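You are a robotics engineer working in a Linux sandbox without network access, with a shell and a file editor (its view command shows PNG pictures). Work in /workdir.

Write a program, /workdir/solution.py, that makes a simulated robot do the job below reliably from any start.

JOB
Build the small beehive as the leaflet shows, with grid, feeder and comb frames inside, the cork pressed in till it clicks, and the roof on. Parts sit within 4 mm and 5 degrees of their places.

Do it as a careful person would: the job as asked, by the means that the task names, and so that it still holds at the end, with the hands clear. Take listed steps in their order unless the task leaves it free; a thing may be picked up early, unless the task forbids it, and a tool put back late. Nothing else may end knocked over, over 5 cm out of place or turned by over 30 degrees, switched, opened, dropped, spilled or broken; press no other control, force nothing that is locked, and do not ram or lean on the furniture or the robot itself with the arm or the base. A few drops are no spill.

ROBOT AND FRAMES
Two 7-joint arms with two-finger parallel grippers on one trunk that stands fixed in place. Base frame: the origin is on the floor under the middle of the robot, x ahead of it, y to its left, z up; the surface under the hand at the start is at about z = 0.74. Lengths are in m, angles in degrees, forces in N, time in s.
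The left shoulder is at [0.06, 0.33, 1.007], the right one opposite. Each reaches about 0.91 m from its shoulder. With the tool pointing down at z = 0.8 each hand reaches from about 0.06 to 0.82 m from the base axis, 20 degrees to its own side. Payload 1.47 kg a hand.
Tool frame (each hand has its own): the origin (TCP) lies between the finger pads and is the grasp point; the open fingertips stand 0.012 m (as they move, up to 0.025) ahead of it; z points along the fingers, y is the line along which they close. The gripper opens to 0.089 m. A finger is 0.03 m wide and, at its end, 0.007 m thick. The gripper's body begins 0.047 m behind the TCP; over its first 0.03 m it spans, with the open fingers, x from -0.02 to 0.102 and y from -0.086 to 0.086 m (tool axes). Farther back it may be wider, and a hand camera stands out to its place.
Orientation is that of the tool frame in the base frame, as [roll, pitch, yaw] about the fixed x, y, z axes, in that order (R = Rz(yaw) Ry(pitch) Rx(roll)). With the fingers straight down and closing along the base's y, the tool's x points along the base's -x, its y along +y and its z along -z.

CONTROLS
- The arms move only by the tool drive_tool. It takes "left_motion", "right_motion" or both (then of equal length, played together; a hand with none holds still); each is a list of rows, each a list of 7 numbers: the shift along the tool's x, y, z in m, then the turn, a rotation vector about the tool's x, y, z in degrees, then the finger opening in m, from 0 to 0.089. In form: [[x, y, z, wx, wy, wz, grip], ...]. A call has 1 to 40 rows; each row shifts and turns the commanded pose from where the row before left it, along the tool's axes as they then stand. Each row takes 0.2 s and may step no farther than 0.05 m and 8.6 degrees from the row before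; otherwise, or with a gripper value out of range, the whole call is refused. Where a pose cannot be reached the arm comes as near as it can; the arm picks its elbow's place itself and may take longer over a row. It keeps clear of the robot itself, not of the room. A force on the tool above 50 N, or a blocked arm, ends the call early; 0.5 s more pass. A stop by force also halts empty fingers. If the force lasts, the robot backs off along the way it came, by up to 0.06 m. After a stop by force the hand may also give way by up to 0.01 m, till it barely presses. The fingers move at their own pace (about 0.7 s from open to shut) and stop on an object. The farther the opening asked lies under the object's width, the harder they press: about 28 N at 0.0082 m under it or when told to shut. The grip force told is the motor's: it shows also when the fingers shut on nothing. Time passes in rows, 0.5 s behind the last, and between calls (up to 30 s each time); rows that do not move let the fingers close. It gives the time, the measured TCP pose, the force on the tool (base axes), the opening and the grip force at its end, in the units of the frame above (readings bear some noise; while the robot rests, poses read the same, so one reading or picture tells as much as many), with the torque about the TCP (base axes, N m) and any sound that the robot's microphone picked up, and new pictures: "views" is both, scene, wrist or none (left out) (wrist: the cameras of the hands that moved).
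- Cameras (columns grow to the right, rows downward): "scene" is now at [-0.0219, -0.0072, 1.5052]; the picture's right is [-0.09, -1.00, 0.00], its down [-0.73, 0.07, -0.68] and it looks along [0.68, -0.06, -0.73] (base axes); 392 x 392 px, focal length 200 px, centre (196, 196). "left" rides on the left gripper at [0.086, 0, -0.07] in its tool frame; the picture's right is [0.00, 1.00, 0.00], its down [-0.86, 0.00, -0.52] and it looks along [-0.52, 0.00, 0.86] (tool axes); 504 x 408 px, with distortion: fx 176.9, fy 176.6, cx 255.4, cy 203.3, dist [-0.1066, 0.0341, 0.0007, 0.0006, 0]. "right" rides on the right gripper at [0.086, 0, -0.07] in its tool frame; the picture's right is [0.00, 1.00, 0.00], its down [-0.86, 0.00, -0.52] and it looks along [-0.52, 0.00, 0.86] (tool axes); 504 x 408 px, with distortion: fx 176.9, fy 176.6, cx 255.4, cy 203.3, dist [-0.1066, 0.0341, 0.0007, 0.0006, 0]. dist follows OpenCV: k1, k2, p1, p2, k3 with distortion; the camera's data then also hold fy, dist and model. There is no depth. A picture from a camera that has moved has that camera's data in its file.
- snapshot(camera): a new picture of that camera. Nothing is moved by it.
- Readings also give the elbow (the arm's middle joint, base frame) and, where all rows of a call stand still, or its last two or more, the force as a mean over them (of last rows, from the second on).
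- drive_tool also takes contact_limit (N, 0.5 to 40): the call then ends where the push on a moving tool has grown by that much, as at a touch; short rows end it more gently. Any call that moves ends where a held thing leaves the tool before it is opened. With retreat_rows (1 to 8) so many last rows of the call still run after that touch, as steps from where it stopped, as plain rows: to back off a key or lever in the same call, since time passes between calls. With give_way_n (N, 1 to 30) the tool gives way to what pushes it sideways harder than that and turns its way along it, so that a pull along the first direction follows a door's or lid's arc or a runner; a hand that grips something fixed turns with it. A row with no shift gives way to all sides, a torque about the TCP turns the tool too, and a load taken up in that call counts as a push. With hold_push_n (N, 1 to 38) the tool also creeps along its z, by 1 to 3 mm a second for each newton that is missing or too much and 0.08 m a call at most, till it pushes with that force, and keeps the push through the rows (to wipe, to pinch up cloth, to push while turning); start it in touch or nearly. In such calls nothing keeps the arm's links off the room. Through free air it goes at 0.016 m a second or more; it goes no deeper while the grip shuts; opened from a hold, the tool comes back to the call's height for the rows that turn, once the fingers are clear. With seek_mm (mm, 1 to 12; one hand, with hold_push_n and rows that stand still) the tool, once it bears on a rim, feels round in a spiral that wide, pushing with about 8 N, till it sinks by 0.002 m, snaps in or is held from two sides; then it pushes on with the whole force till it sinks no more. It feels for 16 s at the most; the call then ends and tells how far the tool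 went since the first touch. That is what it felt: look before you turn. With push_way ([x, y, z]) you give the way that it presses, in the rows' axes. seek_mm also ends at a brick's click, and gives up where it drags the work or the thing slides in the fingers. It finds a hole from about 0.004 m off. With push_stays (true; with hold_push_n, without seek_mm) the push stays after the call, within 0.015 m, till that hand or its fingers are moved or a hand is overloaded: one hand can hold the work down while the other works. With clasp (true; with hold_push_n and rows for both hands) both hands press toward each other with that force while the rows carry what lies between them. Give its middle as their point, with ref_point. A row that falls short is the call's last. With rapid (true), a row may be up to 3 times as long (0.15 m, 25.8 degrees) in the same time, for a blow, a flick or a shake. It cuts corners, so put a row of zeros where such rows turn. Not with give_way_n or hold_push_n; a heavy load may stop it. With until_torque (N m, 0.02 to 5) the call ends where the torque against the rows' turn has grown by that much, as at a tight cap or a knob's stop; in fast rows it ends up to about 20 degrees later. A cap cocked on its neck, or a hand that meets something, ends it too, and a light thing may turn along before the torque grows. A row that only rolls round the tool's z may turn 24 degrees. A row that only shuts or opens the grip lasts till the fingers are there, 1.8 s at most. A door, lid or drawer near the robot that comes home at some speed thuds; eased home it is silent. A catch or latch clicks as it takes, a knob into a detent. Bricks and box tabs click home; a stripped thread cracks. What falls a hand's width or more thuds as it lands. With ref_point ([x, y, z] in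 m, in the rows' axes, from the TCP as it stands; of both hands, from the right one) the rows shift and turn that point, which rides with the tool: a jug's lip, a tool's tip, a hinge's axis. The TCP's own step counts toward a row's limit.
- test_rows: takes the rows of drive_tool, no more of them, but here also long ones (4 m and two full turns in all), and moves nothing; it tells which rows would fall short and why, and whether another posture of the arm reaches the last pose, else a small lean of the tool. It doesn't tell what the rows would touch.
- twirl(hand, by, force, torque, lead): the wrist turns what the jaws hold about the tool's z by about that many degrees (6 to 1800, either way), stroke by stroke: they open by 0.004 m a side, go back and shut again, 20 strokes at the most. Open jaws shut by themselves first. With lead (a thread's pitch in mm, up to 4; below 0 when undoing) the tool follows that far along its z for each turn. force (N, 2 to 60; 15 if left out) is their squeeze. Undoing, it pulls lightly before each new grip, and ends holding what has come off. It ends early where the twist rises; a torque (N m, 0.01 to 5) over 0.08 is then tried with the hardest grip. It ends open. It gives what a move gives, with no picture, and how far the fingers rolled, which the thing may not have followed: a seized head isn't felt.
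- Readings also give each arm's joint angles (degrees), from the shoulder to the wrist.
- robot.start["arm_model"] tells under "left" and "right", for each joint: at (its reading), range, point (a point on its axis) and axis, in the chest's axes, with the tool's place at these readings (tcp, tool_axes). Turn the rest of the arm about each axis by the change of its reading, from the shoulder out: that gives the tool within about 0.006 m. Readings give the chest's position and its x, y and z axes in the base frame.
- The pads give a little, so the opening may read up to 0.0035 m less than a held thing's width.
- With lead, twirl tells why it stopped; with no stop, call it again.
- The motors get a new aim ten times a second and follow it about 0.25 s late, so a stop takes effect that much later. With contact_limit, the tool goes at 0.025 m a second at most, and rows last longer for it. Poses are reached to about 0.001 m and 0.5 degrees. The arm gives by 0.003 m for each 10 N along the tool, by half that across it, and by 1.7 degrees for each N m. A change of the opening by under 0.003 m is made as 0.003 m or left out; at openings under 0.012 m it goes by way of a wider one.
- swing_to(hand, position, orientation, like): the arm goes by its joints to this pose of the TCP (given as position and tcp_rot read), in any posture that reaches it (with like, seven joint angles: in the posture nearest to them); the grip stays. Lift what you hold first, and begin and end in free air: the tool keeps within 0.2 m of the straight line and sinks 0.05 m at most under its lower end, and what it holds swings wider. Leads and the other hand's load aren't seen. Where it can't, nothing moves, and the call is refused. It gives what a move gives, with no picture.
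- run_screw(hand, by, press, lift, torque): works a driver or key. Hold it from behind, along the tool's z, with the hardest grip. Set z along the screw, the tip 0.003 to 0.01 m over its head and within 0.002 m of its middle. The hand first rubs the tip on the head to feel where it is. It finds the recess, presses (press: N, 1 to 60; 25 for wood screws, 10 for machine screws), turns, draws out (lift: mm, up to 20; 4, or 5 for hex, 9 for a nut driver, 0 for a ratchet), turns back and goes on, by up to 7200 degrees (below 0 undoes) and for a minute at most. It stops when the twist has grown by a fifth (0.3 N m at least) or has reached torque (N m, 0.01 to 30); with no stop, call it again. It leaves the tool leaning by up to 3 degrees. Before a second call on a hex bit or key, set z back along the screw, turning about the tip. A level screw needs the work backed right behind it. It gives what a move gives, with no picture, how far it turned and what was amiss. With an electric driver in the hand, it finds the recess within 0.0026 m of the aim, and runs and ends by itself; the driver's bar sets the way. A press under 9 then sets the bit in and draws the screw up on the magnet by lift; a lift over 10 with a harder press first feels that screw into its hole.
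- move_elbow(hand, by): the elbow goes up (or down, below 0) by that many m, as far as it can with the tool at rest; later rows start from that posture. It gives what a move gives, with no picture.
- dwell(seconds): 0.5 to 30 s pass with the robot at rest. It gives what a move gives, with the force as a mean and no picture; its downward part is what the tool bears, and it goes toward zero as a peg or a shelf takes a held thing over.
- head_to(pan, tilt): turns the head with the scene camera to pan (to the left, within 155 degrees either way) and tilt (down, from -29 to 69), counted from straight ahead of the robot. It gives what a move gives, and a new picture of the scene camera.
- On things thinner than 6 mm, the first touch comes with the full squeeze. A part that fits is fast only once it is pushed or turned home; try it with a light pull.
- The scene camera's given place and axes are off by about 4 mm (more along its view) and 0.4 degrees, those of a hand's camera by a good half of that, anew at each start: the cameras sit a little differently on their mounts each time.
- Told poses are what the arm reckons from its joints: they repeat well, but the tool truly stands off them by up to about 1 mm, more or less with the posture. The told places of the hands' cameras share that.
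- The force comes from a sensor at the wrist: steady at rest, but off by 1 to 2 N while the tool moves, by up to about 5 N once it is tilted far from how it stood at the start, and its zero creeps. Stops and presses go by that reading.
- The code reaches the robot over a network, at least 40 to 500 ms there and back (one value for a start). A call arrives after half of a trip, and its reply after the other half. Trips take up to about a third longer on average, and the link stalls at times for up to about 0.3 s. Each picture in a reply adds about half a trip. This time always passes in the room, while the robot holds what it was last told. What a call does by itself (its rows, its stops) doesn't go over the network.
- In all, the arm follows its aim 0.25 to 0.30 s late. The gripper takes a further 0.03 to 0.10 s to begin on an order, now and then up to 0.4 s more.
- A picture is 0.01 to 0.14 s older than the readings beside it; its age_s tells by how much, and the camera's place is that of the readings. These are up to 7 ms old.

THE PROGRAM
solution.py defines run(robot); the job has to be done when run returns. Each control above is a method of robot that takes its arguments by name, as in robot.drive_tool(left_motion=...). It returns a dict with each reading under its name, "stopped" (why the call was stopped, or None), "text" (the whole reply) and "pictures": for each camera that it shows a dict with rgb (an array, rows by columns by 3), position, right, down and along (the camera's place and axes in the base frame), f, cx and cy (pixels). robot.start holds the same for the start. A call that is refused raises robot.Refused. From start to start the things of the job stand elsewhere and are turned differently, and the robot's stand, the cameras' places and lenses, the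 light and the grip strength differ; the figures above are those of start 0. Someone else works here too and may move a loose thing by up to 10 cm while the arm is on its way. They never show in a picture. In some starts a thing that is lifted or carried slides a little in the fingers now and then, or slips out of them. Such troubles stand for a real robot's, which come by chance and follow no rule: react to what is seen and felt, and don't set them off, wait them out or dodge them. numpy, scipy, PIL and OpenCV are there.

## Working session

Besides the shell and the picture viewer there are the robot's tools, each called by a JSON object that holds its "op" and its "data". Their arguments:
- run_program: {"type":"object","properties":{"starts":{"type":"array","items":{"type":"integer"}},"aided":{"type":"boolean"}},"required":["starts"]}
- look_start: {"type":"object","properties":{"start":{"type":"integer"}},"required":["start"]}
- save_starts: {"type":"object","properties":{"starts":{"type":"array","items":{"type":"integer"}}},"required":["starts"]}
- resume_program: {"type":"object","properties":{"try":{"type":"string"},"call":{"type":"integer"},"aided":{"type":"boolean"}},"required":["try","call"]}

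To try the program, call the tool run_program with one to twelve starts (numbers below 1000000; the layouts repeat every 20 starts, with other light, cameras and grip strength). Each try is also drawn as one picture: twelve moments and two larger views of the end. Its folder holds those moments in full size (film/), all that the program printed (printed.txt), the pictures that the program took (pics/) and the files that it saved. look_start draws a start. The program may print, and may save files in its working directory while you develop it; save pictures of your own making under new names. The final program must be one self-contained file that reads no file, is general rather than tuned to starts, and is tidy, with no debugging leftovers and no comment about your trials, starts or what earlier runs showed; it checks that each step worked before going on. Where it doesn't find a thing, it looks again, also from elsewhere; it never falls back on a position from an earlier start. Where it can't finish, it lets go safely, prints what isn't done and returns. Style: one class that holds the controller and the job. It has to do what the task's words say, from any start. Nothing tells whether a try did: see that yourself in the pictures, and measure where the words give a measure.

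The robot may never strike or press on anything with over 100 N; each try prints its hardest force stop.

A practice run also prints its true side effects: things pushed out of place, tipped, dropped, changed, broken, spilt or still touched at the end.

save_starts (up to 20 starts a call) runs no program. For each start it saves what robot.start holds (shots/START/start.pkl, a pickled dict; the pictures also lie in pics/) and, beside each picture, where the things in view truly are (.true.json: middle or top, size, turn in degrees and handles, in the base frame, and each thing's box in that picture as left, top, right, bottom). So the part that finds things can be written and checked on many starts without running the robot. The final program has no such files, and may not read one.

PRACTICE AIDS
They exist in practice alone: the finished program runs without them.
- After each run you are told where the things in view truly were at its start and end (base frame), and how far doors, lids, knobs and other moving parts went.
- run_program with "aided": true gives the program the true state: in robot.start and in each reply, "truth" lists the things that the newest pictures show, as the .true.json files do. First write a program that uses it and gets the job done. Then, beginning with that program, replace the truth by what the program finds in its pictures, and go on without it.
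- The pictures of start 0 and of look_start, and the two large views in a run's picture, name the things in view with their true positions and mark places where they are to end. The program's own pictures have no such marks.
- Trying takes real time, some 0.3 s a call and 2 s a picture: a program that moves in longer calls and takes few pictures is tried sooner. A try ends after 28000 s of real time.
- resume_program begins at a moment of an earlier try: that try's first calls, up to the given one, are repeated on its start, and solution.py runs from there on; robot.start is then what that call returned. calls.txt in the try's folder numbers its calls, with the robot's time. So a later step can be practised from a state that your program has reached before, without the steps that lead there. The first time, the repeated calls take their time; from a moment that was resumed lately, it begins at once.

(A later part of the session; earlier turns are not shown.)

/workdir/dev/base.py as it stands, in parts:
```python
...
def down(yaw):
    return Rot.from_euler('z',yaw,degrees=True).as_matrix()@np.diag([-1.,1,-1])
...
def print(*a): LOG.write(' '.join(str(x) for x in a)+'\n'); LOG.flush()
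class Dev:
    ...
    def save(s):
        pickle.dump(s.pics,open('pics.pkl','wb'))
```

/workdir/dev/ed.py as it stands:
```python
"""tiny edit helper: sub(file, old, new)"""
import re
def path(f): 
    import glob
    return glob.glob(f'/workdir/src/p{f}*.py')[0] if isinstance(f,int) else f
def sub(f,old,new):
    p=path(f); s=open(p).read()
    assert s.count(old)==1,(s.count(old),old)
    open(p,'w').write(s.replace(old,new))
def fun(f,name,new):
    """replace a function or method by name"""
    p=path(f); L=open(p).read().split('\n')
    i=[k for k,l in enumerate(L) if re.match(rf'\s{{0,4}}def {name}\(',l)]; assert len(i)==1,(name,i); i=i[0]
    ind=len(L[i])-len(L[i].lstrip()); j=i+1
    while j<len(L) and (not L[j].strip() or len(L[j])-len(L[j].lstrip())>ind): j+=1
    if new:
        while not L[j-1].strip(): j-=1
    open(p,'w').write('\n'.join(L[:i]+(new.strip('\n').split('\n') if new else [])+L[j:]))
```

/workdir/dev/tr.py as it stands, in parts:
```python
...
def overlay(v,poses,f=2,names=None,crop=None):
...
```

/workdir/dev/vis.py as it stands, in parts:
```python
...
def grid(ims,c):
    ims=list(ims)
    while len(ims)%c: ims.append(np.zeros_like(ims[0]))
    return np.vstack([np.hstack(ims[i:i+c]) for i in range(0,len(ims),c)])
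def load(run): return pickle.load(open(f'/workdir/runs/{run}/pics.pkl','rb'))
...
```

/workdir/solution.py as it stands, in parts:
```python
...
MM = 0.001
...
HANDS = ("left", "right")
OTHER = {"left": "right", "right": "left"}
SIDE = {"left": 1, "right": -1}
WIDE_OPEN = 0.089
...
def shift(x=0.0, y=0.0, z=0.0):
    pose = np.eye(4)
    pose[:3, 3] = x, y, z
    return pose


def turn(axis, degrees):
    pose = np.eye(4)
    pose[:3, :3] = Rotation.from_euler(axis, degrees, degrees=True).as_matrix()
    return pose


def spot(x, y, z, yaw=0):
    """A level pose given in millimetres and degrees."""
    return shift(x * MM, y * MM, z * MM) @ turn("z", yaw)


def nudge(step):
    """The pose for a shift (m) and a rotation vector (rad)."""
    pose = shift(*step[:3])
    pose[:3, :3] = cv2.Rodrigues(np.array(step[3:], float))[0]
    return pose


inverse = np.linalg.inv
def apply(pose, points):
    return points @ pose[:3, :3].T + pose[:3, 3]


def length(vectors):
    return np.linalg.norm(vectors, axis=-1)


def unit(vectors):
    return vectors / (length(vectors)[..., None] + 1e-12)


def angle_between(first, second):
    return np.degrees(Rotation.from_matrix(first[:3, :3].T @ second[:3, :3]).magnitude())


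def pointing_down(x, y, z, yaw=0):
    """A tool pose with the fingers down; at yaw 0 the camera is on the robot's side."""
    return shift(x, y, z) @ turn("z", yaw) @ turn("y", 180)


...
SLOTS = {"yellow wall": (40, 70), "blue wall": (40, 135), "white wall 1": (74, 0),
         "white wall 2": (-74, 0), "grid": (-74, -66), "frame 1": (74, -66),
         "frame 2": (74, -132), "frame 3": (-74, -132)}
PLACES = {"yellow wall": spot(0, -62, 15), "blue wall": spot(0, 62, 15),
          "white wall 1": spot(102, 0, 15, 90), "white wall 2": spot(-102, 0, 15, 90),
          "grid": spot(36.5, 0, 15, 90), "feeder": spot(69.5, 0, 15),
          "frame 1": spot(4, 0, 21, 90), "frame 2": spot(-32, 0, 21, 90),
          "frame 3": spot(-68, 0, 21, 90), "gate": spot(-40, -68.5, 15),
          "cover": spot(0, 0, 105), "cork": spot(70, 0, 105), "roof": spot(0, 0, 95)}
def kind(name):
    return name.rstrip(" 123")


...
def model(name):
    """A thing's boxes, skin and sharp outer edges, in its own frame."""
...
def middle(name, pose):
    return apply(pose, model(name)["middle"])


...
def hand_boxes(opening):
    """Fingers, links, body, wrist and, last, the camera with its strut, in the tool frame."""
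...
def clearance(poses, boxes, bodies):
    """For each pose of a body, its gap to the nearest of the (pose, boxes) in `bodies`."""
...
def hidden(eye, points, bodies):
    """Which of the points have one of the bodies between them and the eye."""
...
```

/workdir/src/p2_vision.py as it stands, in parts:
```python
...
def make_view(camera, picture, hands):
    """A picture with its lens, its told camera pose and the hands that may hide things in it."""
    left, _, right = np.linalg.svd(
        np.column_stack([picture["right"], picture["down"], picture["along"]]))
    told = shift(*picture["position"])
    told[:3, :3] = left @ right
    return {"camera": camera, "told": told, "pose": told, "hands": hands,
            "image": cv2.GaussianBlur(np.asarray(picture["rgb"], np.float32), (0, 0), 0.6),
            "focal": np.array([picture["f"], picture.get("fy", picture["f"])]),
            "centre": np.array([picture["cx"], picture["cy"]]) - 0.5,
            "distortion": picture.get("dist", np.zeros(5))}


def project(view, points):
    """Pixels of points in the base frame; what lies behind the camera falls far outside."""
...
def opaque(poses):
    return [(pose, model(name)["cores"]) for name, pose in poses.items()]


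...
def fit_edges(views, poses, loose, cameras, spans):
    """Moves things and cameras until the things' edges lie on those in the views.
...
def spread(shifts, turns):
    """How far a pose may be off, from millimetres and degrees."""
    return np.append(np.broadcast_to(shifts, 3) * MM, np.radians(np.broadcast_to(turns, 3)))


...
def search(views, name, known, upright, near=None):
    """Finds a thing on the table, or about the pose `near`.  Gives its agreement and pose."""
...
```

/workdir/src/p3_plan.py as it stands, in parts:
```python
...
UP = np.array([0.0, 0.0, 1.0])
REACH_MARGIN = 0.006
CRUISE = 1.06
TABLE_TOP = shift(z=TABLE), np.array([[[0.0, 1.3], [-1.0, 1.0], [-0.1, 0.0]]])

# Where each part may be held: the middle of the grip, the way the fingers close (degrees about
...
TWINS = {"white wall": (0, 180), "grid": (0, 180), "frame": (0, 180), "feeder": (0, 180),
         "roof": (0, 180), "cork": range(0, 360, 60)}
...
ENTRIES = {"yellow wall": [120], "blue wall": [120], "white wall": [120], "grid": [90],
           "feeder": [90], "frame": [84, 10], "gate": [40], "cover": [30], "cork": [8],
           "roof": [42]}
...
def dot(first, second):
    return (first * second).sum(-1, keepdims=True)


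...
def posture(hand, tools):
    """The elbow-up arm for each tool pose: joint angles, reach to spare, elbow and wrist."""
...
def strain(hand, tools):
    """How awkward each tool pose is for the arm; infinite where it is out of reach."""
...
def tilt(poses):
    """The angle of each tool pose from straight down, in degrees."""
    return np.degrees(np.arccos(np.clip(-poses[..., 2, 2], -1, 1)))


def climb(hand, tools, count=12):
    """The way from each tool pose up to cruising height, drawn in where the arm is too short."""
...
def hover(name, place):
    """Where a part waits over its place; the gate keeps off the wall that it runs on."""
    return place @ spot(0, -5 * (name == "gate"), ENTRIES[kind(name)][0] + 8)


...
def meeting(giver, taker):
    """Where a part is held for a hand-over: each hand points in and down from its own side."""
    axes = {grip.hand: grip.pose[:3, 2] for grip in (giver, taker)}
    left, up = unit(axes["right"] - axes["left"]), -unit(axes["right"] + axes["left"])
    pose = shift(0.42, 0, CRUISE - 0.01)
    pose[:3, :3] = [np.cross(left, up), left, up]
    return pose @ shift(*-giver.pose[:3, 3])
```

```bash
cd /workdir && export OMP_NUM_THREADS=1 OPENBLAS_NUM_THREADS=1 && cat >> src/p3_plan.py <<'E'


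def arm_gap(hand, tools, other_tool):
    """For each tool pose, how far the middle line of that arm stays from the other arm's."""
    def line(side, poses):
        arm, shares = posture(side, poses), np.linspace(0, 1, 6)[:, None, None]
        return np.concatenate([arm["wrist"] + shares * (end - arm["wrist"]) for end in (
            arm["elbow"], (poses @ shift(z=-0.15))[:, :3, 3])])

    return length(line(hand, tools)[:, None] - line(OTHER[hand], other_tool[None])).min((0, 1))


def viewpoints(hand, name, poses, other_tool, other_opening):
    """Free tool poses from which a hand's camera sees most of a thing, the best first."""
    tools = np.array([shift(*middle(name, poses[name])) @ turn("z", bearing)
                      @ turn("y", 180 - slope) @ shift(z=-distance) @ turn("z", roll)
                      @ inverse(CAMERA) for bearing in range(0, 360, 20) for slope in (40, 55, 70)
                      for distance in (0.2, 0.25, 0.31) for roll in (0, 40, -40, 80, -80)])
    costs = strain(hand, tools) + (tilt(tools) / 70) ** 2
    tools, costs = tools[costs < 1.5], costs[costs < 1.5]
    other = [(other_tool, hand_boxes(other_opening))]
    way = climb(hand, tools, 2)
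    room = clearance(way, hand_boxes(WIDE_OPEN), opaque(poses) + other + [TABLE_TOP])
    free = room.reshape(3, -1).min(0) > 0.035
    for drop in (-0.05, 0, 0.06, 0.12):
        lowered = shift(z=-drop) @ other_tool
        free &= np.minimum(arm_gap(hand, tools, lowered), arm_gap(hand, way[-1], other_tool)) > 0.18
        free &= clearance(tools, hand_boxes(WIDE_OPEN), [(lowered, other[0][1])]) > 0.035
    points, normals, _, _ = model(name)["skin"]
    points, normals = apply(poses[name], points + MM * normals), normals @ poses[name][:3, :3].T
    first_sight = unit((other_tool @ CAMERA)[:3, 3] - points.mean(0))
    merits = []
    for tool in tools[free]:
        eye = (tool @ CAMERA)[:3, 3]
        facing = np.maximum(dot(unit(eye - points), normals)[:, 0], 0) / length(eye - points)
        shown = ~hidden(eye, points, opaque(poses) + other + [(tool, hand_boxes(WIDE_OPEN)[:-2])])
        merits.append(facing[shown].sum() * length(np.cross(unit(eye - points.mean(0)), first_sight)))
    return tools[free][np.argsort(-np.array(merits) / (1 + costs[free]))]
E
python3 - <<'E'
import sys; sys.path.insert(0,'dev')
from ed import *
sub(3,'CRUISE = 1.06\n','CRUISE = 1.06\nCAMERA = shift(0.086, 0, -0.07) @ turn("y", -31.1)\n')
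E
cat > src/p4_job.py <<'E'
# ------------------------------------------------------------------------------------------ job

# Places (x, y, yaw) from which the left hand looks over the table; the right one mirrors them.
LOOKOUTS = (((0.42, 0.40, -45), (0.60, 0.36, -135), (0.58, 0.05, 135), (0.42, 0.02, 20)),
            ((0.34, 0.10, 60), (0.52, 0.22, 90), (0.66, 0.22, 180), (0.52, 0.52, -90)))
# The parts, already built in, that guide a part to its place.
GUIDES = {"grid": ["yellow wall", "blue wall"], "frame": ["yellow wall", "blue wall"],
          "gate": ["yellow wall"], "cork": ["cover"]}
# Shifts (mm, along and across the part) for one try after another at going in.
FEELERS = ((0, 0), (0, 0), (0, 0.9), (0, -0.9), (1.2, 0), (-1.2, 0), (1, 1.5), (-1, -1.5),
           (-1, 1.5), (1, -1.5))
SURE = 0.45


class Setback(Exception):
    """A step has not worked; the part is looked for anew and the step is done again."""


class HiveBuilder:
    def __init__(self, robot):
        self.robot = robot
        self.reading = robot.start
        self.opening = dict.fromkeys(HANDS, WIDE_OPEN)
        self.mounts = {camera: np.eye(4) for camera in (*HANDS, "scene")}
        self.poses = {}
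        self.held = {}
        self.built = []

    # ---- moving

    def tool(self, hand):
        return (shift(*self.reading[f"{hand}_position"])
                @ turn("xyz", self.reading[f"{hand}_tcp_rot"]))

    def width(self, hand):
        return self.reading[f"{hand}_grip_width"]

    def call(self, control, **arguments):
        try:
            self.reading = {**self.reading, **getattr(self.robot, control)(**arguments)}
        except self.robot.Refused as refusal:
            raise Setback(f"{control} was refused: {refusal}") from refusal
        for hand, (name, in_hand, _) in self.held.items():
            self.poses[name] = self.tool(hand) @ in_hand
        for hand, (name, _, width) in list(self.held.items()):
            if self.width(hand) < width / 2:
                del self.held[hand]
                raise Setback(f"the {name} has left the fingers")

    def drive(self, hand, poses, **options):
        """Takes the tool through the poses; tells whether it got to the last one."""
        steps = [inverse(first) @ second for first, second in zip([self.tool(hand), *poses], poses)]
        rows = [np.r_[step[:3, 3], Rotation.from_matrix(step[:3, :3]).as_rotvec(degrees=True),
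                      self.opening[hand]].tolist() for step in steps]
        for first in range(0, len(rows), 40):
            self.call("drive_tool", **{f"{hand}_motion": rows[first:first + 40]}, **options)
            if self.reading["stopped"] or distance(self.tool(hand), poses[:first + 40][-1]) > 0.006:
                return False
        return True

    def move(self, hand, goal, step=0.02, **options):
        if not self.drive(hand, between(self.tool(hand), goal, step), **options):
            raise Setback(f"the {hand} hand was held up")

    def set_fingers(self, hand, opening):
        self.opening[hand] = float(np.clip(opening, 0, WIDE_OPEN))
        self.drive(hand, [self.tool(hand)] * 2)

    def rise(self, hand):
        if self.tool(hand)[2, 3] < CRUISE - 0.02:
            if not self.drive(hand, climb(hand, self.tool(hand))[1:]):
                raise Setback(f"the {hand} hand cannot rise")

    def swing(self, hand, goal):
        angles = Rotation.from_matrix(goal[:3, :3]).as_euler("xyz", degrees=True)
        self.call("swing_to", hand=hand, position=goal[:3, 3].tolist(), orientation=angles.tolist(),
                  like=np.clip(posture(hand, goal)["joints"], -174, 174).tolist())
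        if distance(self.tool(hand), goal) > 0.01:
            raise Setback(f"the {hand} arm was held up")

    def travel(self, hand, goal):
        """Up, across at cruising height, and down."""
        way = climb(hand, goal)[::-1]
        self.rise(hand)
        self.swing(hand, way[0])
        if distance(way[0], goal) > MM and not self.drive(hand, way[1:]):
            raise Setback(f"the {hand} hand was held up")

    def park(self, hand):
        goal = pointing_down(0.28, 0.56 * SIDE[hand], CRUISE, -120 * SIDE[hand])
        if distance(self.tool(hand), goal) > 0.02:
            self.travel(hand, goal)
        if hand not in self.held and self.opening[hand] < WIDE_OPEN:
            self.set_fingers(hand, WIDE_OPEN)

    # ---- looking

    def look(self, *cameras):
        views = []
        for camera in cameras:
            self.call("snapshot", camera=camera)
            hands = [(self.tool(hand), hand_boxes(self.width(hand))[:-2 if hand == camera else None])
                     for hand in HANDS]
            views.append(make_view(camera, self.reading["pictures"][camera], hands))
            views[-1]["pose"] = views[-1]["pose"] @ self.mounts[camera]
        return views

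    def look_round(self, lookouts):
        for hand in HANDS:
            self.park(hand)
        self.call("head_to", pan=0, tilt=52)
        views = self.look("scene")
        for hand in HANDS:
            for x, y, yaw in lookouts:
                self.swing(hand, pointing_down(x, y * SIDE[hand], 1.0, yaw * SIDE[hand]))
                views += self.look(hand)
            self.park(hand)
        return views

    def watch(self, hand, name):
        """Brings a free hand's camera to bear on a thing; tells whether there was room for it."""
        other = OTHER[hand]
        for goal in viewpoints(hand, name, self.poses, self.tool(other), self.width(other))[:12:3]:
            try:
                self.travel(hand, goal)
                return True
            except Setback as setback:
                if not setback.__cause__:
                    raise
        return False

    def freedom(self, name):
        """The things that move as one with this one, and how far off they may be."""
        pose = self.poses[name]
        for hand, (part, _, _) in self.held.items():
            if part == name:
                return [name], self.tool(hand), spread((3, 0.5, 3), (0.5, 4, 0.5))
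        if name == "hive":
            return ["hive", *self.built], pose, spread((4, 4, 0), (0, 0, 2))
        if pose[2, 2] > 0.99999:
            return [name], pose, spread((4, 4, 0), (0, 0, 3))
        return [name], shift(*middle(name, pose)), spread(4, 5)

    def measure(self, names, views, loose=None, spans=(8, 6, 4, 3, 2, 2)):
        """Refines the poses of things; gives the names of those that the views bear out."""
        loose = loose or [self.freedom(name) for name in names]
        cameras = {view["camera"]: spread(0.7, 0.12) for view in views}
        cameras[views[0]["camera"]] = spread(0.1, 0.03)
        poses, slack = fit_edges(views, self.poses, loose, cameras, spans)
        views = [{**view, "pose": view["pose"] @ slack[view["camera"]]} for view in views]
        seen = [name for name in names if (agreement(views, name, poses) or 0) > SURE]
        for name, (group, _, _) in zip(names, loose):
            if name in seen:
                self.poses.update({member: poses[member] for member in group})
        for hand, (name, _, width) in self.held.items():
            self.held[hand] = name, inverse(self.tool(hand)) @ self.poses[name], width
        return seen

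    def find(self, name, views, near=None):
        """Seeks a thing standing upright, and failing that in any position."""
        for upright in (False,) if name == "gate" else (True, False):
            score, pose = search(views, name, self.poses, upright, near)
            if score > SURE:
                self.poses[name] = pose
                return True
        return False

    def calibrate(self, views):
        """Finds how the cameras truly sit, from how things stand in many views."""
        loose = [self.freedom(name) for name in self.poses if name not in ("leaflet", "gate")]
        self.poses, corrections = fit_edges(
            views, self.poses, loose, dict.fromkeys(self.mounts, spread(3, 0.4)), (8, 6, 4, 3, 2, 2))
        for camera, correction in corrections.items():
            self.mounts[camera] = self.mounts[camera] @ correction
        for view in views:
            view["pose"] = view["pose"] @ corrections[view["camera"]]

    def survey(self):
        for lookouts in LOOKOUTS:
            views = self.look_round(lookouts)
            if self.find("hive", views):
                self.calibrate(views)
            if "rack" not in self.poses and self.find("panels", views):
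                rack = self.poses["rack"] = self.poses.pop("panels")
                self.poses.update({name: rack @ spot(x, y, 15) for name, (x, y) in SLOTS.items()})
            for name in ("leaflet", "roof", "cover", "feeder", "cork", "gate"):
                self.find(name, views)
            self.calibrate(views)
            if all(name in self.poses for name in ("hive", "rack", "leaflet")):
                return
        raise Setback("the hive floor, the rack or the leaflet is not to be seen")

    # ---- handling

    def take(self, name, grip):
        """Closes a hand on a part, which stands free or is held by the other hand."""
        hand, planned = grip.hand, self.poses[name]
        cameras = [*self.held, hand]

        def aim(back):
            return self.poses[name] @ grip.pose @ turn("x", grip.lean) @ shift(z=-back)

        def check(views):
            if not self.measure([name], views):
                raise Setback(f"the {name} is not where it was")
            if (distance(planned @ grip.pose, aim(0)) > 0.012
                    or angle_between(planned, self.poses[name]) > 12):
                raise Setback(f"the {name} has moved")

        self.travel(hand, aim(0.11) if self.held else climb(hand, aim(0.04))[6])
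        views = self.look(*cameras)
        check(views)
        self.set_fingers(hand, grip.width + 0.01)
        self.move(hand, aim(0.04), contact_limit=8)
        check(views[:-1] + self.look(hand))
        self.move(hand, aim(0), contact_limit=6)
        self.move(hand, aim(0))
        self.set_fingers(hand, 0)
        if not -0.004 < self.width(hand) - grip.width < 0.002:
            raise Setback(f"the fingers have missed the {name}")
        self.held[hand] = name, inverse(grip.pose), self.width(hand)

    def let_go(self, hand, back):
        """Opens the fingers a little and draws them off along `back`."""
        self.held.pop(hand, None)
        self.set_fingers(hand, self.width(hand) + 0.008)
        self.move(hand, shift(*back) @ self.tool(hand), step=0.008)

    def pick_up(self, name, grip):
        self.take(name, grip)
        self.move(grip.hand, shift(z=0.015) @ self.tool(grip.hand), contact_limit=15)
        self.rise(grip.hand)

    def hand_over(self, name, giver, taker):
        self.travel(giver.hand, meeting(giver, taker) @ giver.pose)
        self.take(name, taker)
        self.let_go(giver.hand, -0.11 * self.tool(giver.hand)[:3, 2])
        self.park(giver.hand)

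    def seat(self, name, place):
        """Where a part has to go, given how the parts that guide it truly stand."""
        hive = self.poses["hive"]
        points = [apply(inverse(hive) @ self.poses[guide], np.array([place[0, 3], 0, 0.04]))
                  - apply(PLACES[guide], np.array([place[0, 3], 0, 0.04]))
                  for guide in GUIDES.get(kind(name), [])] or [np.zeros(3)]
        skew = np.degrees((points[0][0] - points[-1][0]) / 0.124)
        return hive @ shift(*np.mean(points, axis=0)[:2]) @ place @ turn("z", skew)

    def sight(self, name, cameras):
        """Measures a part, the hive and the parts that guide it."""
        views = self.look(*cameras)
        if len(self.measure([name, "hive"], views)) < 2:
            raise Setback(f"the {name} or the hive is not where it should be")
        guides = GUIDES.get(kind(name))
        if guides:
            loose = [([guide], self.poses[guide], spread((1, 0.5, 0), (0.2, 0, 0.2)))
                     for guide in guides]
            loose += [(["hive"], self.poses["hive"], spread(0, 0)), self.freedom(name)]
            self.measure([*guides, "hive", name], views, loose, (3, 2, 2))

    def lower(self, hand, name, seat):
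        """Lets a part down till it touches, slowly at each opening; gives the height left."""
        height = (self.poses[name][2, 3] - seat[2, 3]) / MM
        heights = []
        while height > -2.5:
            height -= np.clip(min(abs(height - mark) for mark in [0, *ENTRIES[kind(name)]]) - 2, 1, 5)
            heights.append(height * MM)
        self.drive(hand, [shift(z=height) @ seat @ inverse(self.held[hand][1])
                          for height in heights], contact_limit=4)
        return self.poses[name][2, 3] - seat[2, 3]

    def carry(self, hand, pose):
        """Brings the held part to a pose nearby."""
        self.move(hand, pose @ inverse(self.held[hand][1]), step=0.005)

    def put_in(self, name, hand, place):
        self.travel(hand, hover(name, self.seat(name, place)) @ inverse(self.held[hand][1]))
        cameras = [hand, OTHER[hand] if self.watch(OTHER[hand], name) else "scene"]
        height = (ENTRIES[kind(name)][0] + 4) * MM
        for along, across in FEELERS:
            self.sight(name, cameras)
            seat = self.seat(name, place) @ spot(along, across, 0)
            self.carry(hand, shift(z=height + 3 * MM) @ seat)
            self.carry(hand, shift(z=height) @ seat)
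            height = self.lower(hand, name, seat)
            if name == "cork":
                self.drive(hand, [self.tool(hand)] * 10, hold_push_n=37, seek_mm=3)
                break
            if height < 2 * MM:
                break
            height += 3 * MM
            self.move(hand, shift(z=0.008) @ self.tool(hand))
        else:
            raise Setback(f"the {name} does not go in")
        self.let_go(hand, 0.04 * UP)
        self.set_fingers(hand, self.opening[hand])
        self.poses[name] = self.poses[name] @ turn("x", 0.5)
        self.sight(name, cameras)
        self.park(OTHER[hand])
        self.park(hand)

    def in_place(self, name, place):
        return any(distance(self.poses[name], goal) < 3 * MM
                   and (name == "cork" or angle_between(self.poses[name], goal) < 4)
                   for goal in (self.poses["hive"] @ place @ turn("z", twin)
                                for twin in TWINS.get(kind(name), [0])))

    def install(self, step):
        place = PLACES[step]
        plans = {name: plan_move(name, self.poses, place) for name in self.poses
                 if kind(name) == kind(step) and name not in self.built}
        name = min(plans, key=lambda part: plans[part].cost)
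        _, grips, place = plans[name]
        if not grips:
            raise Setback(f"there is no way to move the {name}")
        self.pick_up(name, grips[0])
        if len(grips) == 2:
            self.hand_over(name, *grips)
        self.put_in(name, grips[-1].hand, place)
        self.in_place(name, place)
        self.built.append(name)

    def run(self):
        try:
            self.survey()
            for step in PLACES:
                self.install(step)
        except Setback as setback:
            print(setback)


def run(robot):
    HiveBuilder(robot).run()
E
python3 - <<'E'
import sys; sys.path.insert(0,'dev')
from ed import *
fun(1,'between','''
def between(start, end, step):
    """Poses along the straight way to `end`, at most `step` and 6 degrees apart."""
    way = end[:3, 3] - start[:3, 3]
    rotation = Rotation.from_matrix(start[:3, :3].T @ end[:3, :3]).as_rotvec()
    count = int(max(length(way) / step, np.degrees(length(rotation)) / 6)) + 1
    return [shift(*way * share) @ start @ nudge([0, 0, 0, *rotation * share])
            for share in np.arange(1, count + 1) / count]
''')
sub(1,'def angle_between(','''def distance(first, second):
    return length(first[:3, 3] - second[:3, 3])


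def angle_between(''')
sub(3,'''shift(z=-distance)''','shift(z=-away)'); sub(3,'for distance in','for away in')
sub(2,'"told": told, ','')
E
cat > dev/hook.py <<'E'


# ===== dev logging =====
import pickle, time, traceback, os
np.set_printoptions(suppress=True,linewidth=200)
_LOG=open('log.txt','w'); _N=[0]; _T=[0.0]; _B=[None]; _M=[0]
def log(*a): _LOG.write(f'[{_N[0]} {_T[0]:.0f}s] '+' '.join(str(x) for x in a)+'\n'); _LOG.flush()
def p6(T): return '('+' '.join(f'{v:.1f}' for v in np.r_[T[:3,3]*1000,Rotation.from_matrix(T[:3,:3]).as_rotvec(degrees=True)])+')'
def _wrap(name,after=None,before=None):
    if not hasattr(HiveBuilder,name): return
    f=getattr(HiveBuilder,name)
    def g(self,*a,**k):
        _B[0]=self
        c=before(self,*a,**k) if before else None
        r=f(self,*a,**k)
        if after: after(self,r,c,*a,**k)
        return r
    setattr(HiveBuilder,name,g)
class _Robot:
    def __init__(s,r): s._r=r; s.start=r.start; s.Refused=r.Refused
    def __getattr__(s,n):
        def f(**k):
            _N[0]+=1
            try: r=getattr(s._r,n)(**k)
            except s.Refused as e: log('REFUSED',n,e); raise
            _T[0]=r.get('time_s',_T[0])
            h=k.get('hand') or ('left' if 'left_motion' in k else 'right' if 'right_motion' in k else None)
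            odd=[l for l in r['text'].split('\n') if l and not l.startswith(('left_','right_','chest','head pan','time_s','left joints allow','right joints allow'))]
            if h: log('   .',n[:5],h[0],len(k.get(h+'_motion',[])),{a:b for a,b in k.items() if np.isscalar(b) and a!='hand'} or '',r[h+'_position'],'F',r[h+'_force'],'M',r[h+'_moment'],'w',r[h+'_grip_width'])
            if r['stopped'] or (odd and n not in('snapshot','head_to')): log('  !',r['stopped'],'|',' / '.join(o for o in odd if not o.startswith('stopped'))[:400],[x for x in r if x not in s.start and not x.startswith(('left','right'))])
            _X['last']=r
            return r
        return f
_X={}
def _pack(views): return [{**{k:v for k,v in w.items() if k not in('likeness','image')},'image':np.clip(w['image']+.5,0,255).astype(np.uint8)} for w in views]
def _state(s): return {k:__import__('copy').deepcopy(v) for k,v in vars(s).items() if k not in('robot','reading')}
_ag=agreement; _S={}
def agreement(views,name,poses):
    r=_ag(views,name,poses); _S[name]=r; return r
def _m_after(s,r,c,names,views,*a,**k):
    _M[0]+=1
    pickle.dump({'views':_pack(views),'before':c,'after':_state(s),'names':names,'reading':{k:v for k,v in s.reading.items() if k!='pictures'},'args':(a,k)},open(f'm{_M[0]:03d}.pkl','wb'))
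    log(f' m{_M[0]}',''.join(v['camera'][0] for v in views),*[f'| {n} {_S.get(n) or 0:.2f} {p6(inverse(c["poses"][n])@s.poses[n])}' for n in names])
_wrap('measure',_m_after,lambda s,*a,**k:_state(s))
def _f_after(s,r,c,name,views,*a,**k):
    if _X.get('fv') is not views:
        _X['fv']=views; _M[0]+=1; pickle.dump({'views':_pack(views),'before':c,'after':_state(s),'names':[name],'args':(a,k),'reading':{k:v for k,v in s.reading.items() if k!='pictures'}},open(f'm{_M[0]:03d}.pkl','wb'))
    log(f' find m{_M[0]}',name,r,p6(s.poses[name]@shift(*model(name)['middle'])) if r else '',f'{_ag(views,name,s.poses) or 0:.2f}' if r else '')
_wrap('find',_f_after,lambda s,*a,**k:_state(s))
_wrap('calibrate',lambda s,r,c,v:log(' mounts',*[p6(m) for m in s.mounts.values()]))
_wrap('lower',lambda s,r,c,h,n,seat,*a,**k:log(' lower',n,'from',c,'to',p6(inverse(seat)@s.poses[n]),'F',s.reading[h+'_force']),lambda s,h,n,seat,*a,**k:p6(inverse(seat)@s.poses[n]))
_wrap('in_place',lambda s,r,c,n,place:log('INPLACE',n,r,p6(inverse(s.poses['hive']@place)@s.poses[n])) if distance(s.poses['hive']@place,s.poses[n])<0.05 else 0)
_wrap('take',lambda s,r,c,n,g:log(' took',n,'w',s.width(g.hand),'force',s.reading[g.hand+'_grasp_force']))
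def _step(s,step,*a):
    log('STEP',step,'cpu',round(time.process_time())); pickle.dump(_state(s),open(f'state{_N[0]}.pkl','wb'))
_wrap('install',None,_step)
_pm=plan_move
def plan_move(name,poses,place,*a,**k):
    p=_pm(name,poses,place,*a,**k); log(' plan',name,f'{p.cost:.1f}',*[f'{g.hand} w{g.width*1000:.0f} lean{g.lean} {p6(g.pose)}' for g in p.grips]); return p
_si=Setback.__init__
def _sinit(self,*a): _si(self,*a); log('SETBACK',*a)
Setback.__init__=_sinit
RESUME=None
def run(robot):
    b=HiveBuilder(_Robot(robot))
    if RESUME:
        vars(b).update(pickle.loads(RESUME)); b.survey=lambda:None
    try: b.run()
    except Exception: log(traceback.format_exc()); print(traceback.format_exc()[-600:])
    log('END',b.built,'cpu',round(time.process_time()))
E
cat > dev/build.sh <<'E'
#!/bin/bash
# build.sh dev [statefile] | final
cd /workdir
python3 - "$@" <<'P'
import sys,glob
s='\n\n'.join(open(f).read() for f in sorted(glob.glob('src/p*.py')))
if sys.argv[1]=='dev':
    s+=open('dev/hook.py').read()
    if len(sys.argv)>2: s+='\nRESUME=%r\n'%open(sys.argv[2],'rb').read()
compile(s,'solution.py','exec')
open('solution.py','w').write(s); print(len(s.split('\n')),'lines')
P
E
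chmod +x dev/build.sh; dev/build.sh dev
```

```text
1260 lines
```

{"op": "run_program", "data": {"starts": [6], "aided": true}}

```text
start 6: the program ran to its end; ended at 394 s after 193 calls; force stops 0; side effects: none; picture: runs/008_start6/film.png
truly, at the start (base frame, m): hive floor middle [0.539, -0.063, 0.807], turned -88.0 degrees; yellow hive wall middle [0.523, 0.192, 0.8], turned -91.0 degrees; blue hive wall middle [0.586, 0.191, 0.8], turned -91.0 degrees; white hive wall middle [0.455, 0.306, 0.8], turned -91.0 degrees; white hive wall middle [0.454, 0.158, 0.8], turned -91.0 degrees; red queen grid middle [0.389, 0.307, 0.799], turned -91.0 degrees; comb frame middle [0.388, 0.159, 0.796], turned -91.0 degrees; comb frame middle [0.323, 0.308, 0.796], turned -91.0 degrees; comb frame middle [0.322, 0.16, 0.796], turned -91.0 degrees; green entrance gate middle [0.608, 0.437, 0.745], turned -167.0 degrees; bee feeder middle [0.333, -0.021, 0.782], turned 15.0 degrees; inner cover middle [0.414, -0.36, 0.753], turned -71.0 degrees; hive roof middle [0.687, -0.375, 0.775], turned 178.0 degrees; cork middle [0.385, -0.178, 0.752], turned -20.0 degrees; panel board middle [0.454, 0.232, 0.771], turned -91.0 degrees; leaflet middle [0.778, -0.041, 0.873], turned -90.0 degrees
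truly, at the end (base frame, m): hive floor middle [0.539, -0.064, 0.807], turned -88.0 degrees; yellow hive wall middle [0.491, -0.067, 0.8], turned -88.0 degrees; blue hive wall middle [0.614, -0.062, 0.8], turned -88.0 degrees; white hive wall middle [0.551, 0.038, 0.8], turned 2.0 degrees; white hive wall middle [0.559, -0.165, 0.8], turned -178.0 degrees; red queen grid middle [0.555, -0.098, 0.799], turned 2.0 degrees; comb frame middle [0.388, 0.159, 0.796], turned -91.0 degrees; comb frame middle [0.323, 0.308, 0.796], turned -91.0 degrees; comb frame middle [0.322, 0.16, 0.796], turned -91.0 degrees; green entrance gate middle [0.608, 0.437, 0.745], turned -167.0 degrees; bee feeder middle [0.394, 0.022, 0.782], turned 16.0 degrees; inner cover middle [0.414, -0.36, 0.753], turned -71.0 degrees; hive roof middle [0.687, -0.375, 0.775], turned 178.0 degrees; cork middle [0.385, -0.178, 0.752], turned -20.0 degrees; panel board middle [0.454, 0.232, 0.771], turned -91.0 degrees; leaflet middle [0.778, -0.041, 0.873], turned -90.0 degrees
the feeder is not where it was
```

```bash
cd /workdir; grep -v '   \.' runs/008_start6/log.txt | cut -c1-230
```

```text
[25 49s]  find m1 hive True (539.9 -60.8 807.5 0.0 0.0 -88.0) 0.71
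[25 49s]  mounts (1.6 -0.9 -1.7 -0.1 -0.0 0.1) (-1.2 -1.8 -4.0 -0.1 -0.3 0.2) (1.5 -0.8 -2.1 0.2 0.3 0.1)
[25 49s]  find m1 panels True (490.3 231.0 821.0 -0.0 -0.0 -90.7) 0.71
[25 49s]  find m1 leaflet True (758.4 -41.2 873.7 -23.5 23.6 -88.1) 0.97
[25 49s]  find m1 roof True (685.2 -374.4 775.0 0.0 0.0 -1.8) 0.73
[25 49s]  find m1 cover True (413.8 -359.6 753.0 0.0 0.0 -71.3) 0.85
[25 49s]  find m1 feeder True (332.8 -20.2 782.0 -0.0 -0.0 -165.5) 0.80
[25 49s]  find m1 cork True (384.5 -177.2 752.0 0.0 0.0 56.4) 0.85
[25 49s]  find m1 gate True (609.5 438.3 744.6 9.0 -91.5 -139.9) 0.94
[25 49s]  mounts (1.6 -0.6 -2.0 -0.1 -0.0 0.0) (-1.1 -1.7 -4.4 -0.1 -0.4 0.3) (1.6 -1.1 -7.6 0.1 0.3 0.1)
[25 49s] STEP yellow wall cpu 15
[25 49s]  plan yellow wall 0.0 left w8 lean0 (-0.0 0.0 86.8 0.0 180.0 0.0)
[28 69s]  m2 l | yellow wall 0.87 (-0.8 0.6 0.0 0.0 0.0 -0.1)
[31 74s]  m3 l | yellow wall 0.81 (-0.3 0.5 0.0 0.0 0.0 0.0)
[34 79s]  took yellow wall w 0.008 force 28.1
[42 96s]  m4 lr | yellow wall 0.74 (2.8 1.1 -12.0 -0.7 -1.8 0.0) | hive 0.89 (0.5 0.9 0.0 0.0 0.0 0.0)
[45 101s]   ! stopped in row 8 (left hand): the force on the tool changed by as much as was asked; the commanded pose now lies on the row's line, as far along as the tool got |  ['stopped in row 8 (left hand)']
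[45 101s]  lower yellow wall from (0.8 -0.3 123.8 0.2 -0.3 0.1) to (-1.1 0.4 119.1 0.2 0.4 0.1) F [0.5, -0.4, -0.4]
[48 102s]  m5 lr | yellow wall 0.85 (-2.4 0.6 -3.0 0.3 1.7 -0.1) | hive 0.89 (-0.7 -0.2 0.0 0.0 0.0 0.1)
[51 112s]   ! stopped in row 36 (left hand): the force on the tool changed by as much as was asked; the commanded pose now lies on the row's line, as far along as the tool got |  ['stopped in row 36 (left hand)']
[51 112s]  lower yellow wall from (0.7 0.8 122.9 0.4 -0.5 0.3) to (-0.4 1.0 0.1 -0.2 -0.1 -0.2) F [0.1, -0.1, 0.2]
[56 116s]  m6 lr | yellow wall 0.83 (0.2 -3.3 -0.6 -2.4 -0.1 -0.2) | hive 0.88 (0.8 0.5 0.0 0.0 0.0 -0.2)
[61 131s] INPLACE yellow wall True (-0.7 -2.8 -0.5 -2.0 -0.2 -0.1)
[61 131s] STEP blue wall cpu 16
[61 131s]  plan blue wall 0.1 left w8 lean0 (-1.4 0.0 86.7 0.0 172.5 0.0)
[64 138s]  m7 l | blue wall 0.81 (-0.2 0.5 0.0 0.0 0.0 -0.0)
[67 144s]  m8 l | blue wall 0.97 (-0.6 0.2 0.0 0.0 0.0 0.0)
[70 148s]  took blue wall w 0.008 force 28.0
[78 164s]  m9 lr | blue wall 0.63 (2.3 2.0 -8.7 -0.2 -2.7 -0.2) | hive 0.89 (-0.6 -0.7 0.0 0.0 0.0 0.0)
[81 168s]   ! stopped in row 9 (left hand): the force on the tool changed by as much as was asked; the commanded pose now lies on the row's line, as far along as the tool got |  ['stopped in row 9 (left hand)']
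[81 168s]  lower blue wall from (0.1 -0.8 125.4 -0.3 0.1 -0.1) to (-0.3 0.0 117.4 0.0 0.3 0.1) F [0.4, -0.1, 0.4]
[84 169s]  m10 lr | blue wall 0.70 (-2.7 0.2 -2.3 0.1 2.5 0.0) | hive 0.91 (0.2 0.2 0.0 0.0 0.0 0.2)
[87 178s]   ! stopped in row 33 (left hand): the force on the tool changed by as much as was asked; the commanded pose now lies on the row's line, as far along as the tool got |  ['stopped in row 33 (left hand)']
[87 178s]  lower blue wall from (-0.1 -0.2 121.1 0.1 0.0 -0.1) to (1.3 1.1 1.2 0.1 -0.2 0.3) F [0.3, -0.3, 0.0]
[92 182s]  m11 lr | blue wall 0.74 (-2.2 0.4 -1.1 -0.2 0.5 -0.1) | hive 0.91 (-0.0 0.8 0.0 0.0 0.0 -0.1)
[97 196s] INPLACE blue wall True (-1.0 0.7 0.1 0.4 0.3 0.3)
[97 196s] STEP white wall 1 cpu 17
[97 196s]  plan white wall 1 0.0 right w8 lean0 (-0.0 0.0 86.8 0.0 180.0 0.0)
[97 196s]  plan white wall 2 0.4 left w8 lean0 (-1.4 0.0 86.7 0.0 172.5 0.0)
[100 204s]  m12 r | white wall 1 1.00 (-0.2 -0.1 0.0 0.0 0.0 -0.1)
[103 210s]  m13 r | white wall 1 1.00 (-0.3 0.2 0.0 0.0 0.0 0.0)
[106 214s]  took white wall 1 w 0.008 force 27.3
[114 229s]  m14 rl | white wall 1 0.90 (0.9 1.0 0.8 0.5 -0.3 -0.2) | hive 0.89 (1.6 -1.3 0.0 0.0 0.0 0.1)
[117 239s]   ! stopped in row 36 (right hand): the force on the tool changed by as much as was asked; the commanded pose now lies on the row's line, as far along as the tool got |  ['stopped in row 36 (right hand)']
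[117 239s]  lower white wall 1 from (-0.0 -0.3 123.6 -0.2 -0.1 0.2) to (-0.7 -0.3 1.1 0.2 -0.2 -0.2) F [-0.1, -0.8, 0.5]
[122 243s]  m15 rl | white wall 1 0.98 (0.1 2.4 -1.9 1.2 -0.1 0.0) | hive 0.81 (0.0 -0.3 0.0 0.0 0.0 -0.0)
[127 257s] INPLACE white wall 1 True (-0.9 2.1 -0.8 1.9 -0.2 -0.1)
[127 257s] STEP white wall 2 cpu 19
[127 257s]  plan white wall 2 0.0 left w8 lean0 (-0.0 0.0 86.8 0.0 180.0 0.0)
[130 263s]  m16 l | white wall 2 1.00 (-0.1 1.0 0.0 0.0 0.0 -0.3)
[133 268s]  m17 l | white wall 2 1.00 (-0.3 0.4 0.0 0.0 0.0 -0.0)
[136 272s]  took white wall 2 w 0.008 force 27.5
[144 290s]  m18 lr | white wall 2 0.85 (2.3 1.5 -0.6 0.0 -0.0 -0.4) | hive 0.82 (-1.5 -0.1 0.0 0.0 0.0 -0.0)
[147 300s]   ! stopped in row 36 (left hand): the force on the tool changed by as much as was asked; the commanded pose now lies on the row's line, as far along as the tool got |  ['stopped in row 36 (left hand)']
[147 300s]  lower white wall 2 from (-0.6 0.2 123.5 0.2 -0.0 -0.1) to (0.5 -0.4 -0.6 -0.2 -0.0 -0.2) F [0.8, 0.1, 0.3]
[152 304s]  m19 lr | white wall 2 0.94 (0.0 2.7 0.5 1.3 -0.5 0.1) | hive 0.83 (-0.3 0.4 0.0 0.0 0.0 -0.0)
[157 319s] INPLACE white wall 2 True (0.1 2.0 -0.1 1.6 -0.5 -0.1)
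[157 319s] STEP grid cpu 20
[157 319s]  plan grid 0.0 left w6 lean0 (-0.0 0.0 86.7 0.0 180.0 0.0)
[160 324s]  m20 l | grid 0.95 (-0.4 1.0 0.0 0.0 0.0 -0.0)
[163 330s]  m21 l | grid 1.00 (0.1 0.0 0.0 0.0 0.0 0.1)
[166 334s]  took grid w 0.006 force 27.0
[174 353s]  m22 lr | grid 0.91 (1.3 1.4 -0.1 -0.1 0.0 -0.2) | hive 0.83 (0.3 0.1 0.0 0.0 0.0 0.1)
[174 353s]  m23 lr | yellow wall 0.83 (-0.5 0.0 0.0 -0.0 0.0 -0.1) | blue wall 0.82 (1.1 -0.1 -0.0 0.0 0.0 0.0) | hive 0.84 (-0.0 0.0 0.0 0.0 0.0 -0.0) | grid 0.90 (0.0 0.0 0.0 -0.1 -0.0 0.1)
[177 362s]   ! stopped in row 30 (left hand): the force on the tool changed by as much as was asked; the commanded pose now lies on the row's line, as far along as the tool got |  ['stopped in row 30 (left hand)']
[177 362s]  lower grid from (-0.0 0.3 94.3 0.3 -0.1 -0.4) to (-0.1 0.6 -0.0 -0.2 -0.1 0.3) F [-0.1, 0.9, 1.2]
[182 366s]  m24 lr | grid 0.95 (0.6 3.2 0.2 1.5 -0.2 -0.0) | hive 0.81 (0.1 0.4 0.0 0.0 0.0 -0.1)
[182 366s]  m25 lr | yellow wall 0.75 (0.7 -0.2 -0.0 -0.0 -0.0 -0.1) | blue wall 0.81 (-1.4 0.1 -0.0 -0.0 0.0 -0.1) | hive 0.81 (0.0 0.0 0.0 0.0 0.0 0.0) | grid 0.90 (0.2 -0.2 -0.1 -0.1 0.4 -0.0)
[187 381s] INPLACE grid False (0.0 4.1 0.1 1.7 0.1 -0.5)
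[187 381s] STEP feeder cpu 21
[187 381s]  plan feeder 0.1 left w8 lean0 (-2.1 0.0 89.6 0.0 172.5 0.0)
[190 388s]  m26 l | feeder 0.84 (1.3 1.3 0.0 0.0 0.0 0.6)
[193 394s]  m27 l | feeder 0.05 (-0.0 0.0 0.0 0.0 0.0 -0.0)
[193 394s] SETBACK the feeder is not where it was
[193 394s] END ['yellow wall', 'blue wall', 'white wall 1', 'white wall 2', 'grid'] cpu 22
```

```bash
cd /workdir/dev && export OMP_NUM_THREADS=1 OPENBLAS_NUM_THREADS=1 && cat >> tr.py <<'E'
def mload(run,i):
    d=pickle.load(open(glob.glob(f'/workdir/runs/{run}/m{int(i):03d}.pkl')[0],'rb'))
    for v in d['views']: v['image']=v['image'].astype(np.float32)
    return d
class _R: start={}; Refused=Exception
def builder(d,which='before'):
    import copy
    b=HiveBuilder(_R); vars(b).update(copy.deepcopy(d[which])); b.reading=d['reading']; return b
E
cat > mv.py <<'E'
"""mv.py run i j ... : overlays of logged measurements -> view/a.png"""
from tr import *
import os
ims=[]; f=int(os.environ.get('F',2)); raw=os.environ.get('RAW')
for i in sys.argv[2:]:
    d=mload(sys.argv[1],i); P=d['after']['poses']
    for v in d['views'][-int(os.environ.get('N',2)):]:
        if raw: im=v['image'].astype(np.uint8); im=im if v['camera']=='scene' else im[::-1,::-1]; ims.append(cv2.resize(im,(504,408))); continue
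        im=overlay(v,P,f,[n for n in d['names'] if n in P])
        n=d['names'][0]; u=project(v,middle(n,P[n])[None])[0] if n in P else np.array([250,200])
        if v['camera']!='scene': u=np.array([504,408])-u
        w,h=700,560; x=int(np.clip(u[0]*f-w/2,0,im.shape[1]-w)); y=int(np.clip(u[1]*f-h/2,0,im.shape[0]-h)); ims.append(im[y:y+h,x:x+w])
vis.save('a',vis.grid(ims,min(len(ims),3 if raw else 2)))
E
python3 mv.py 008_start6 4 6
```

```text
(no output)
```

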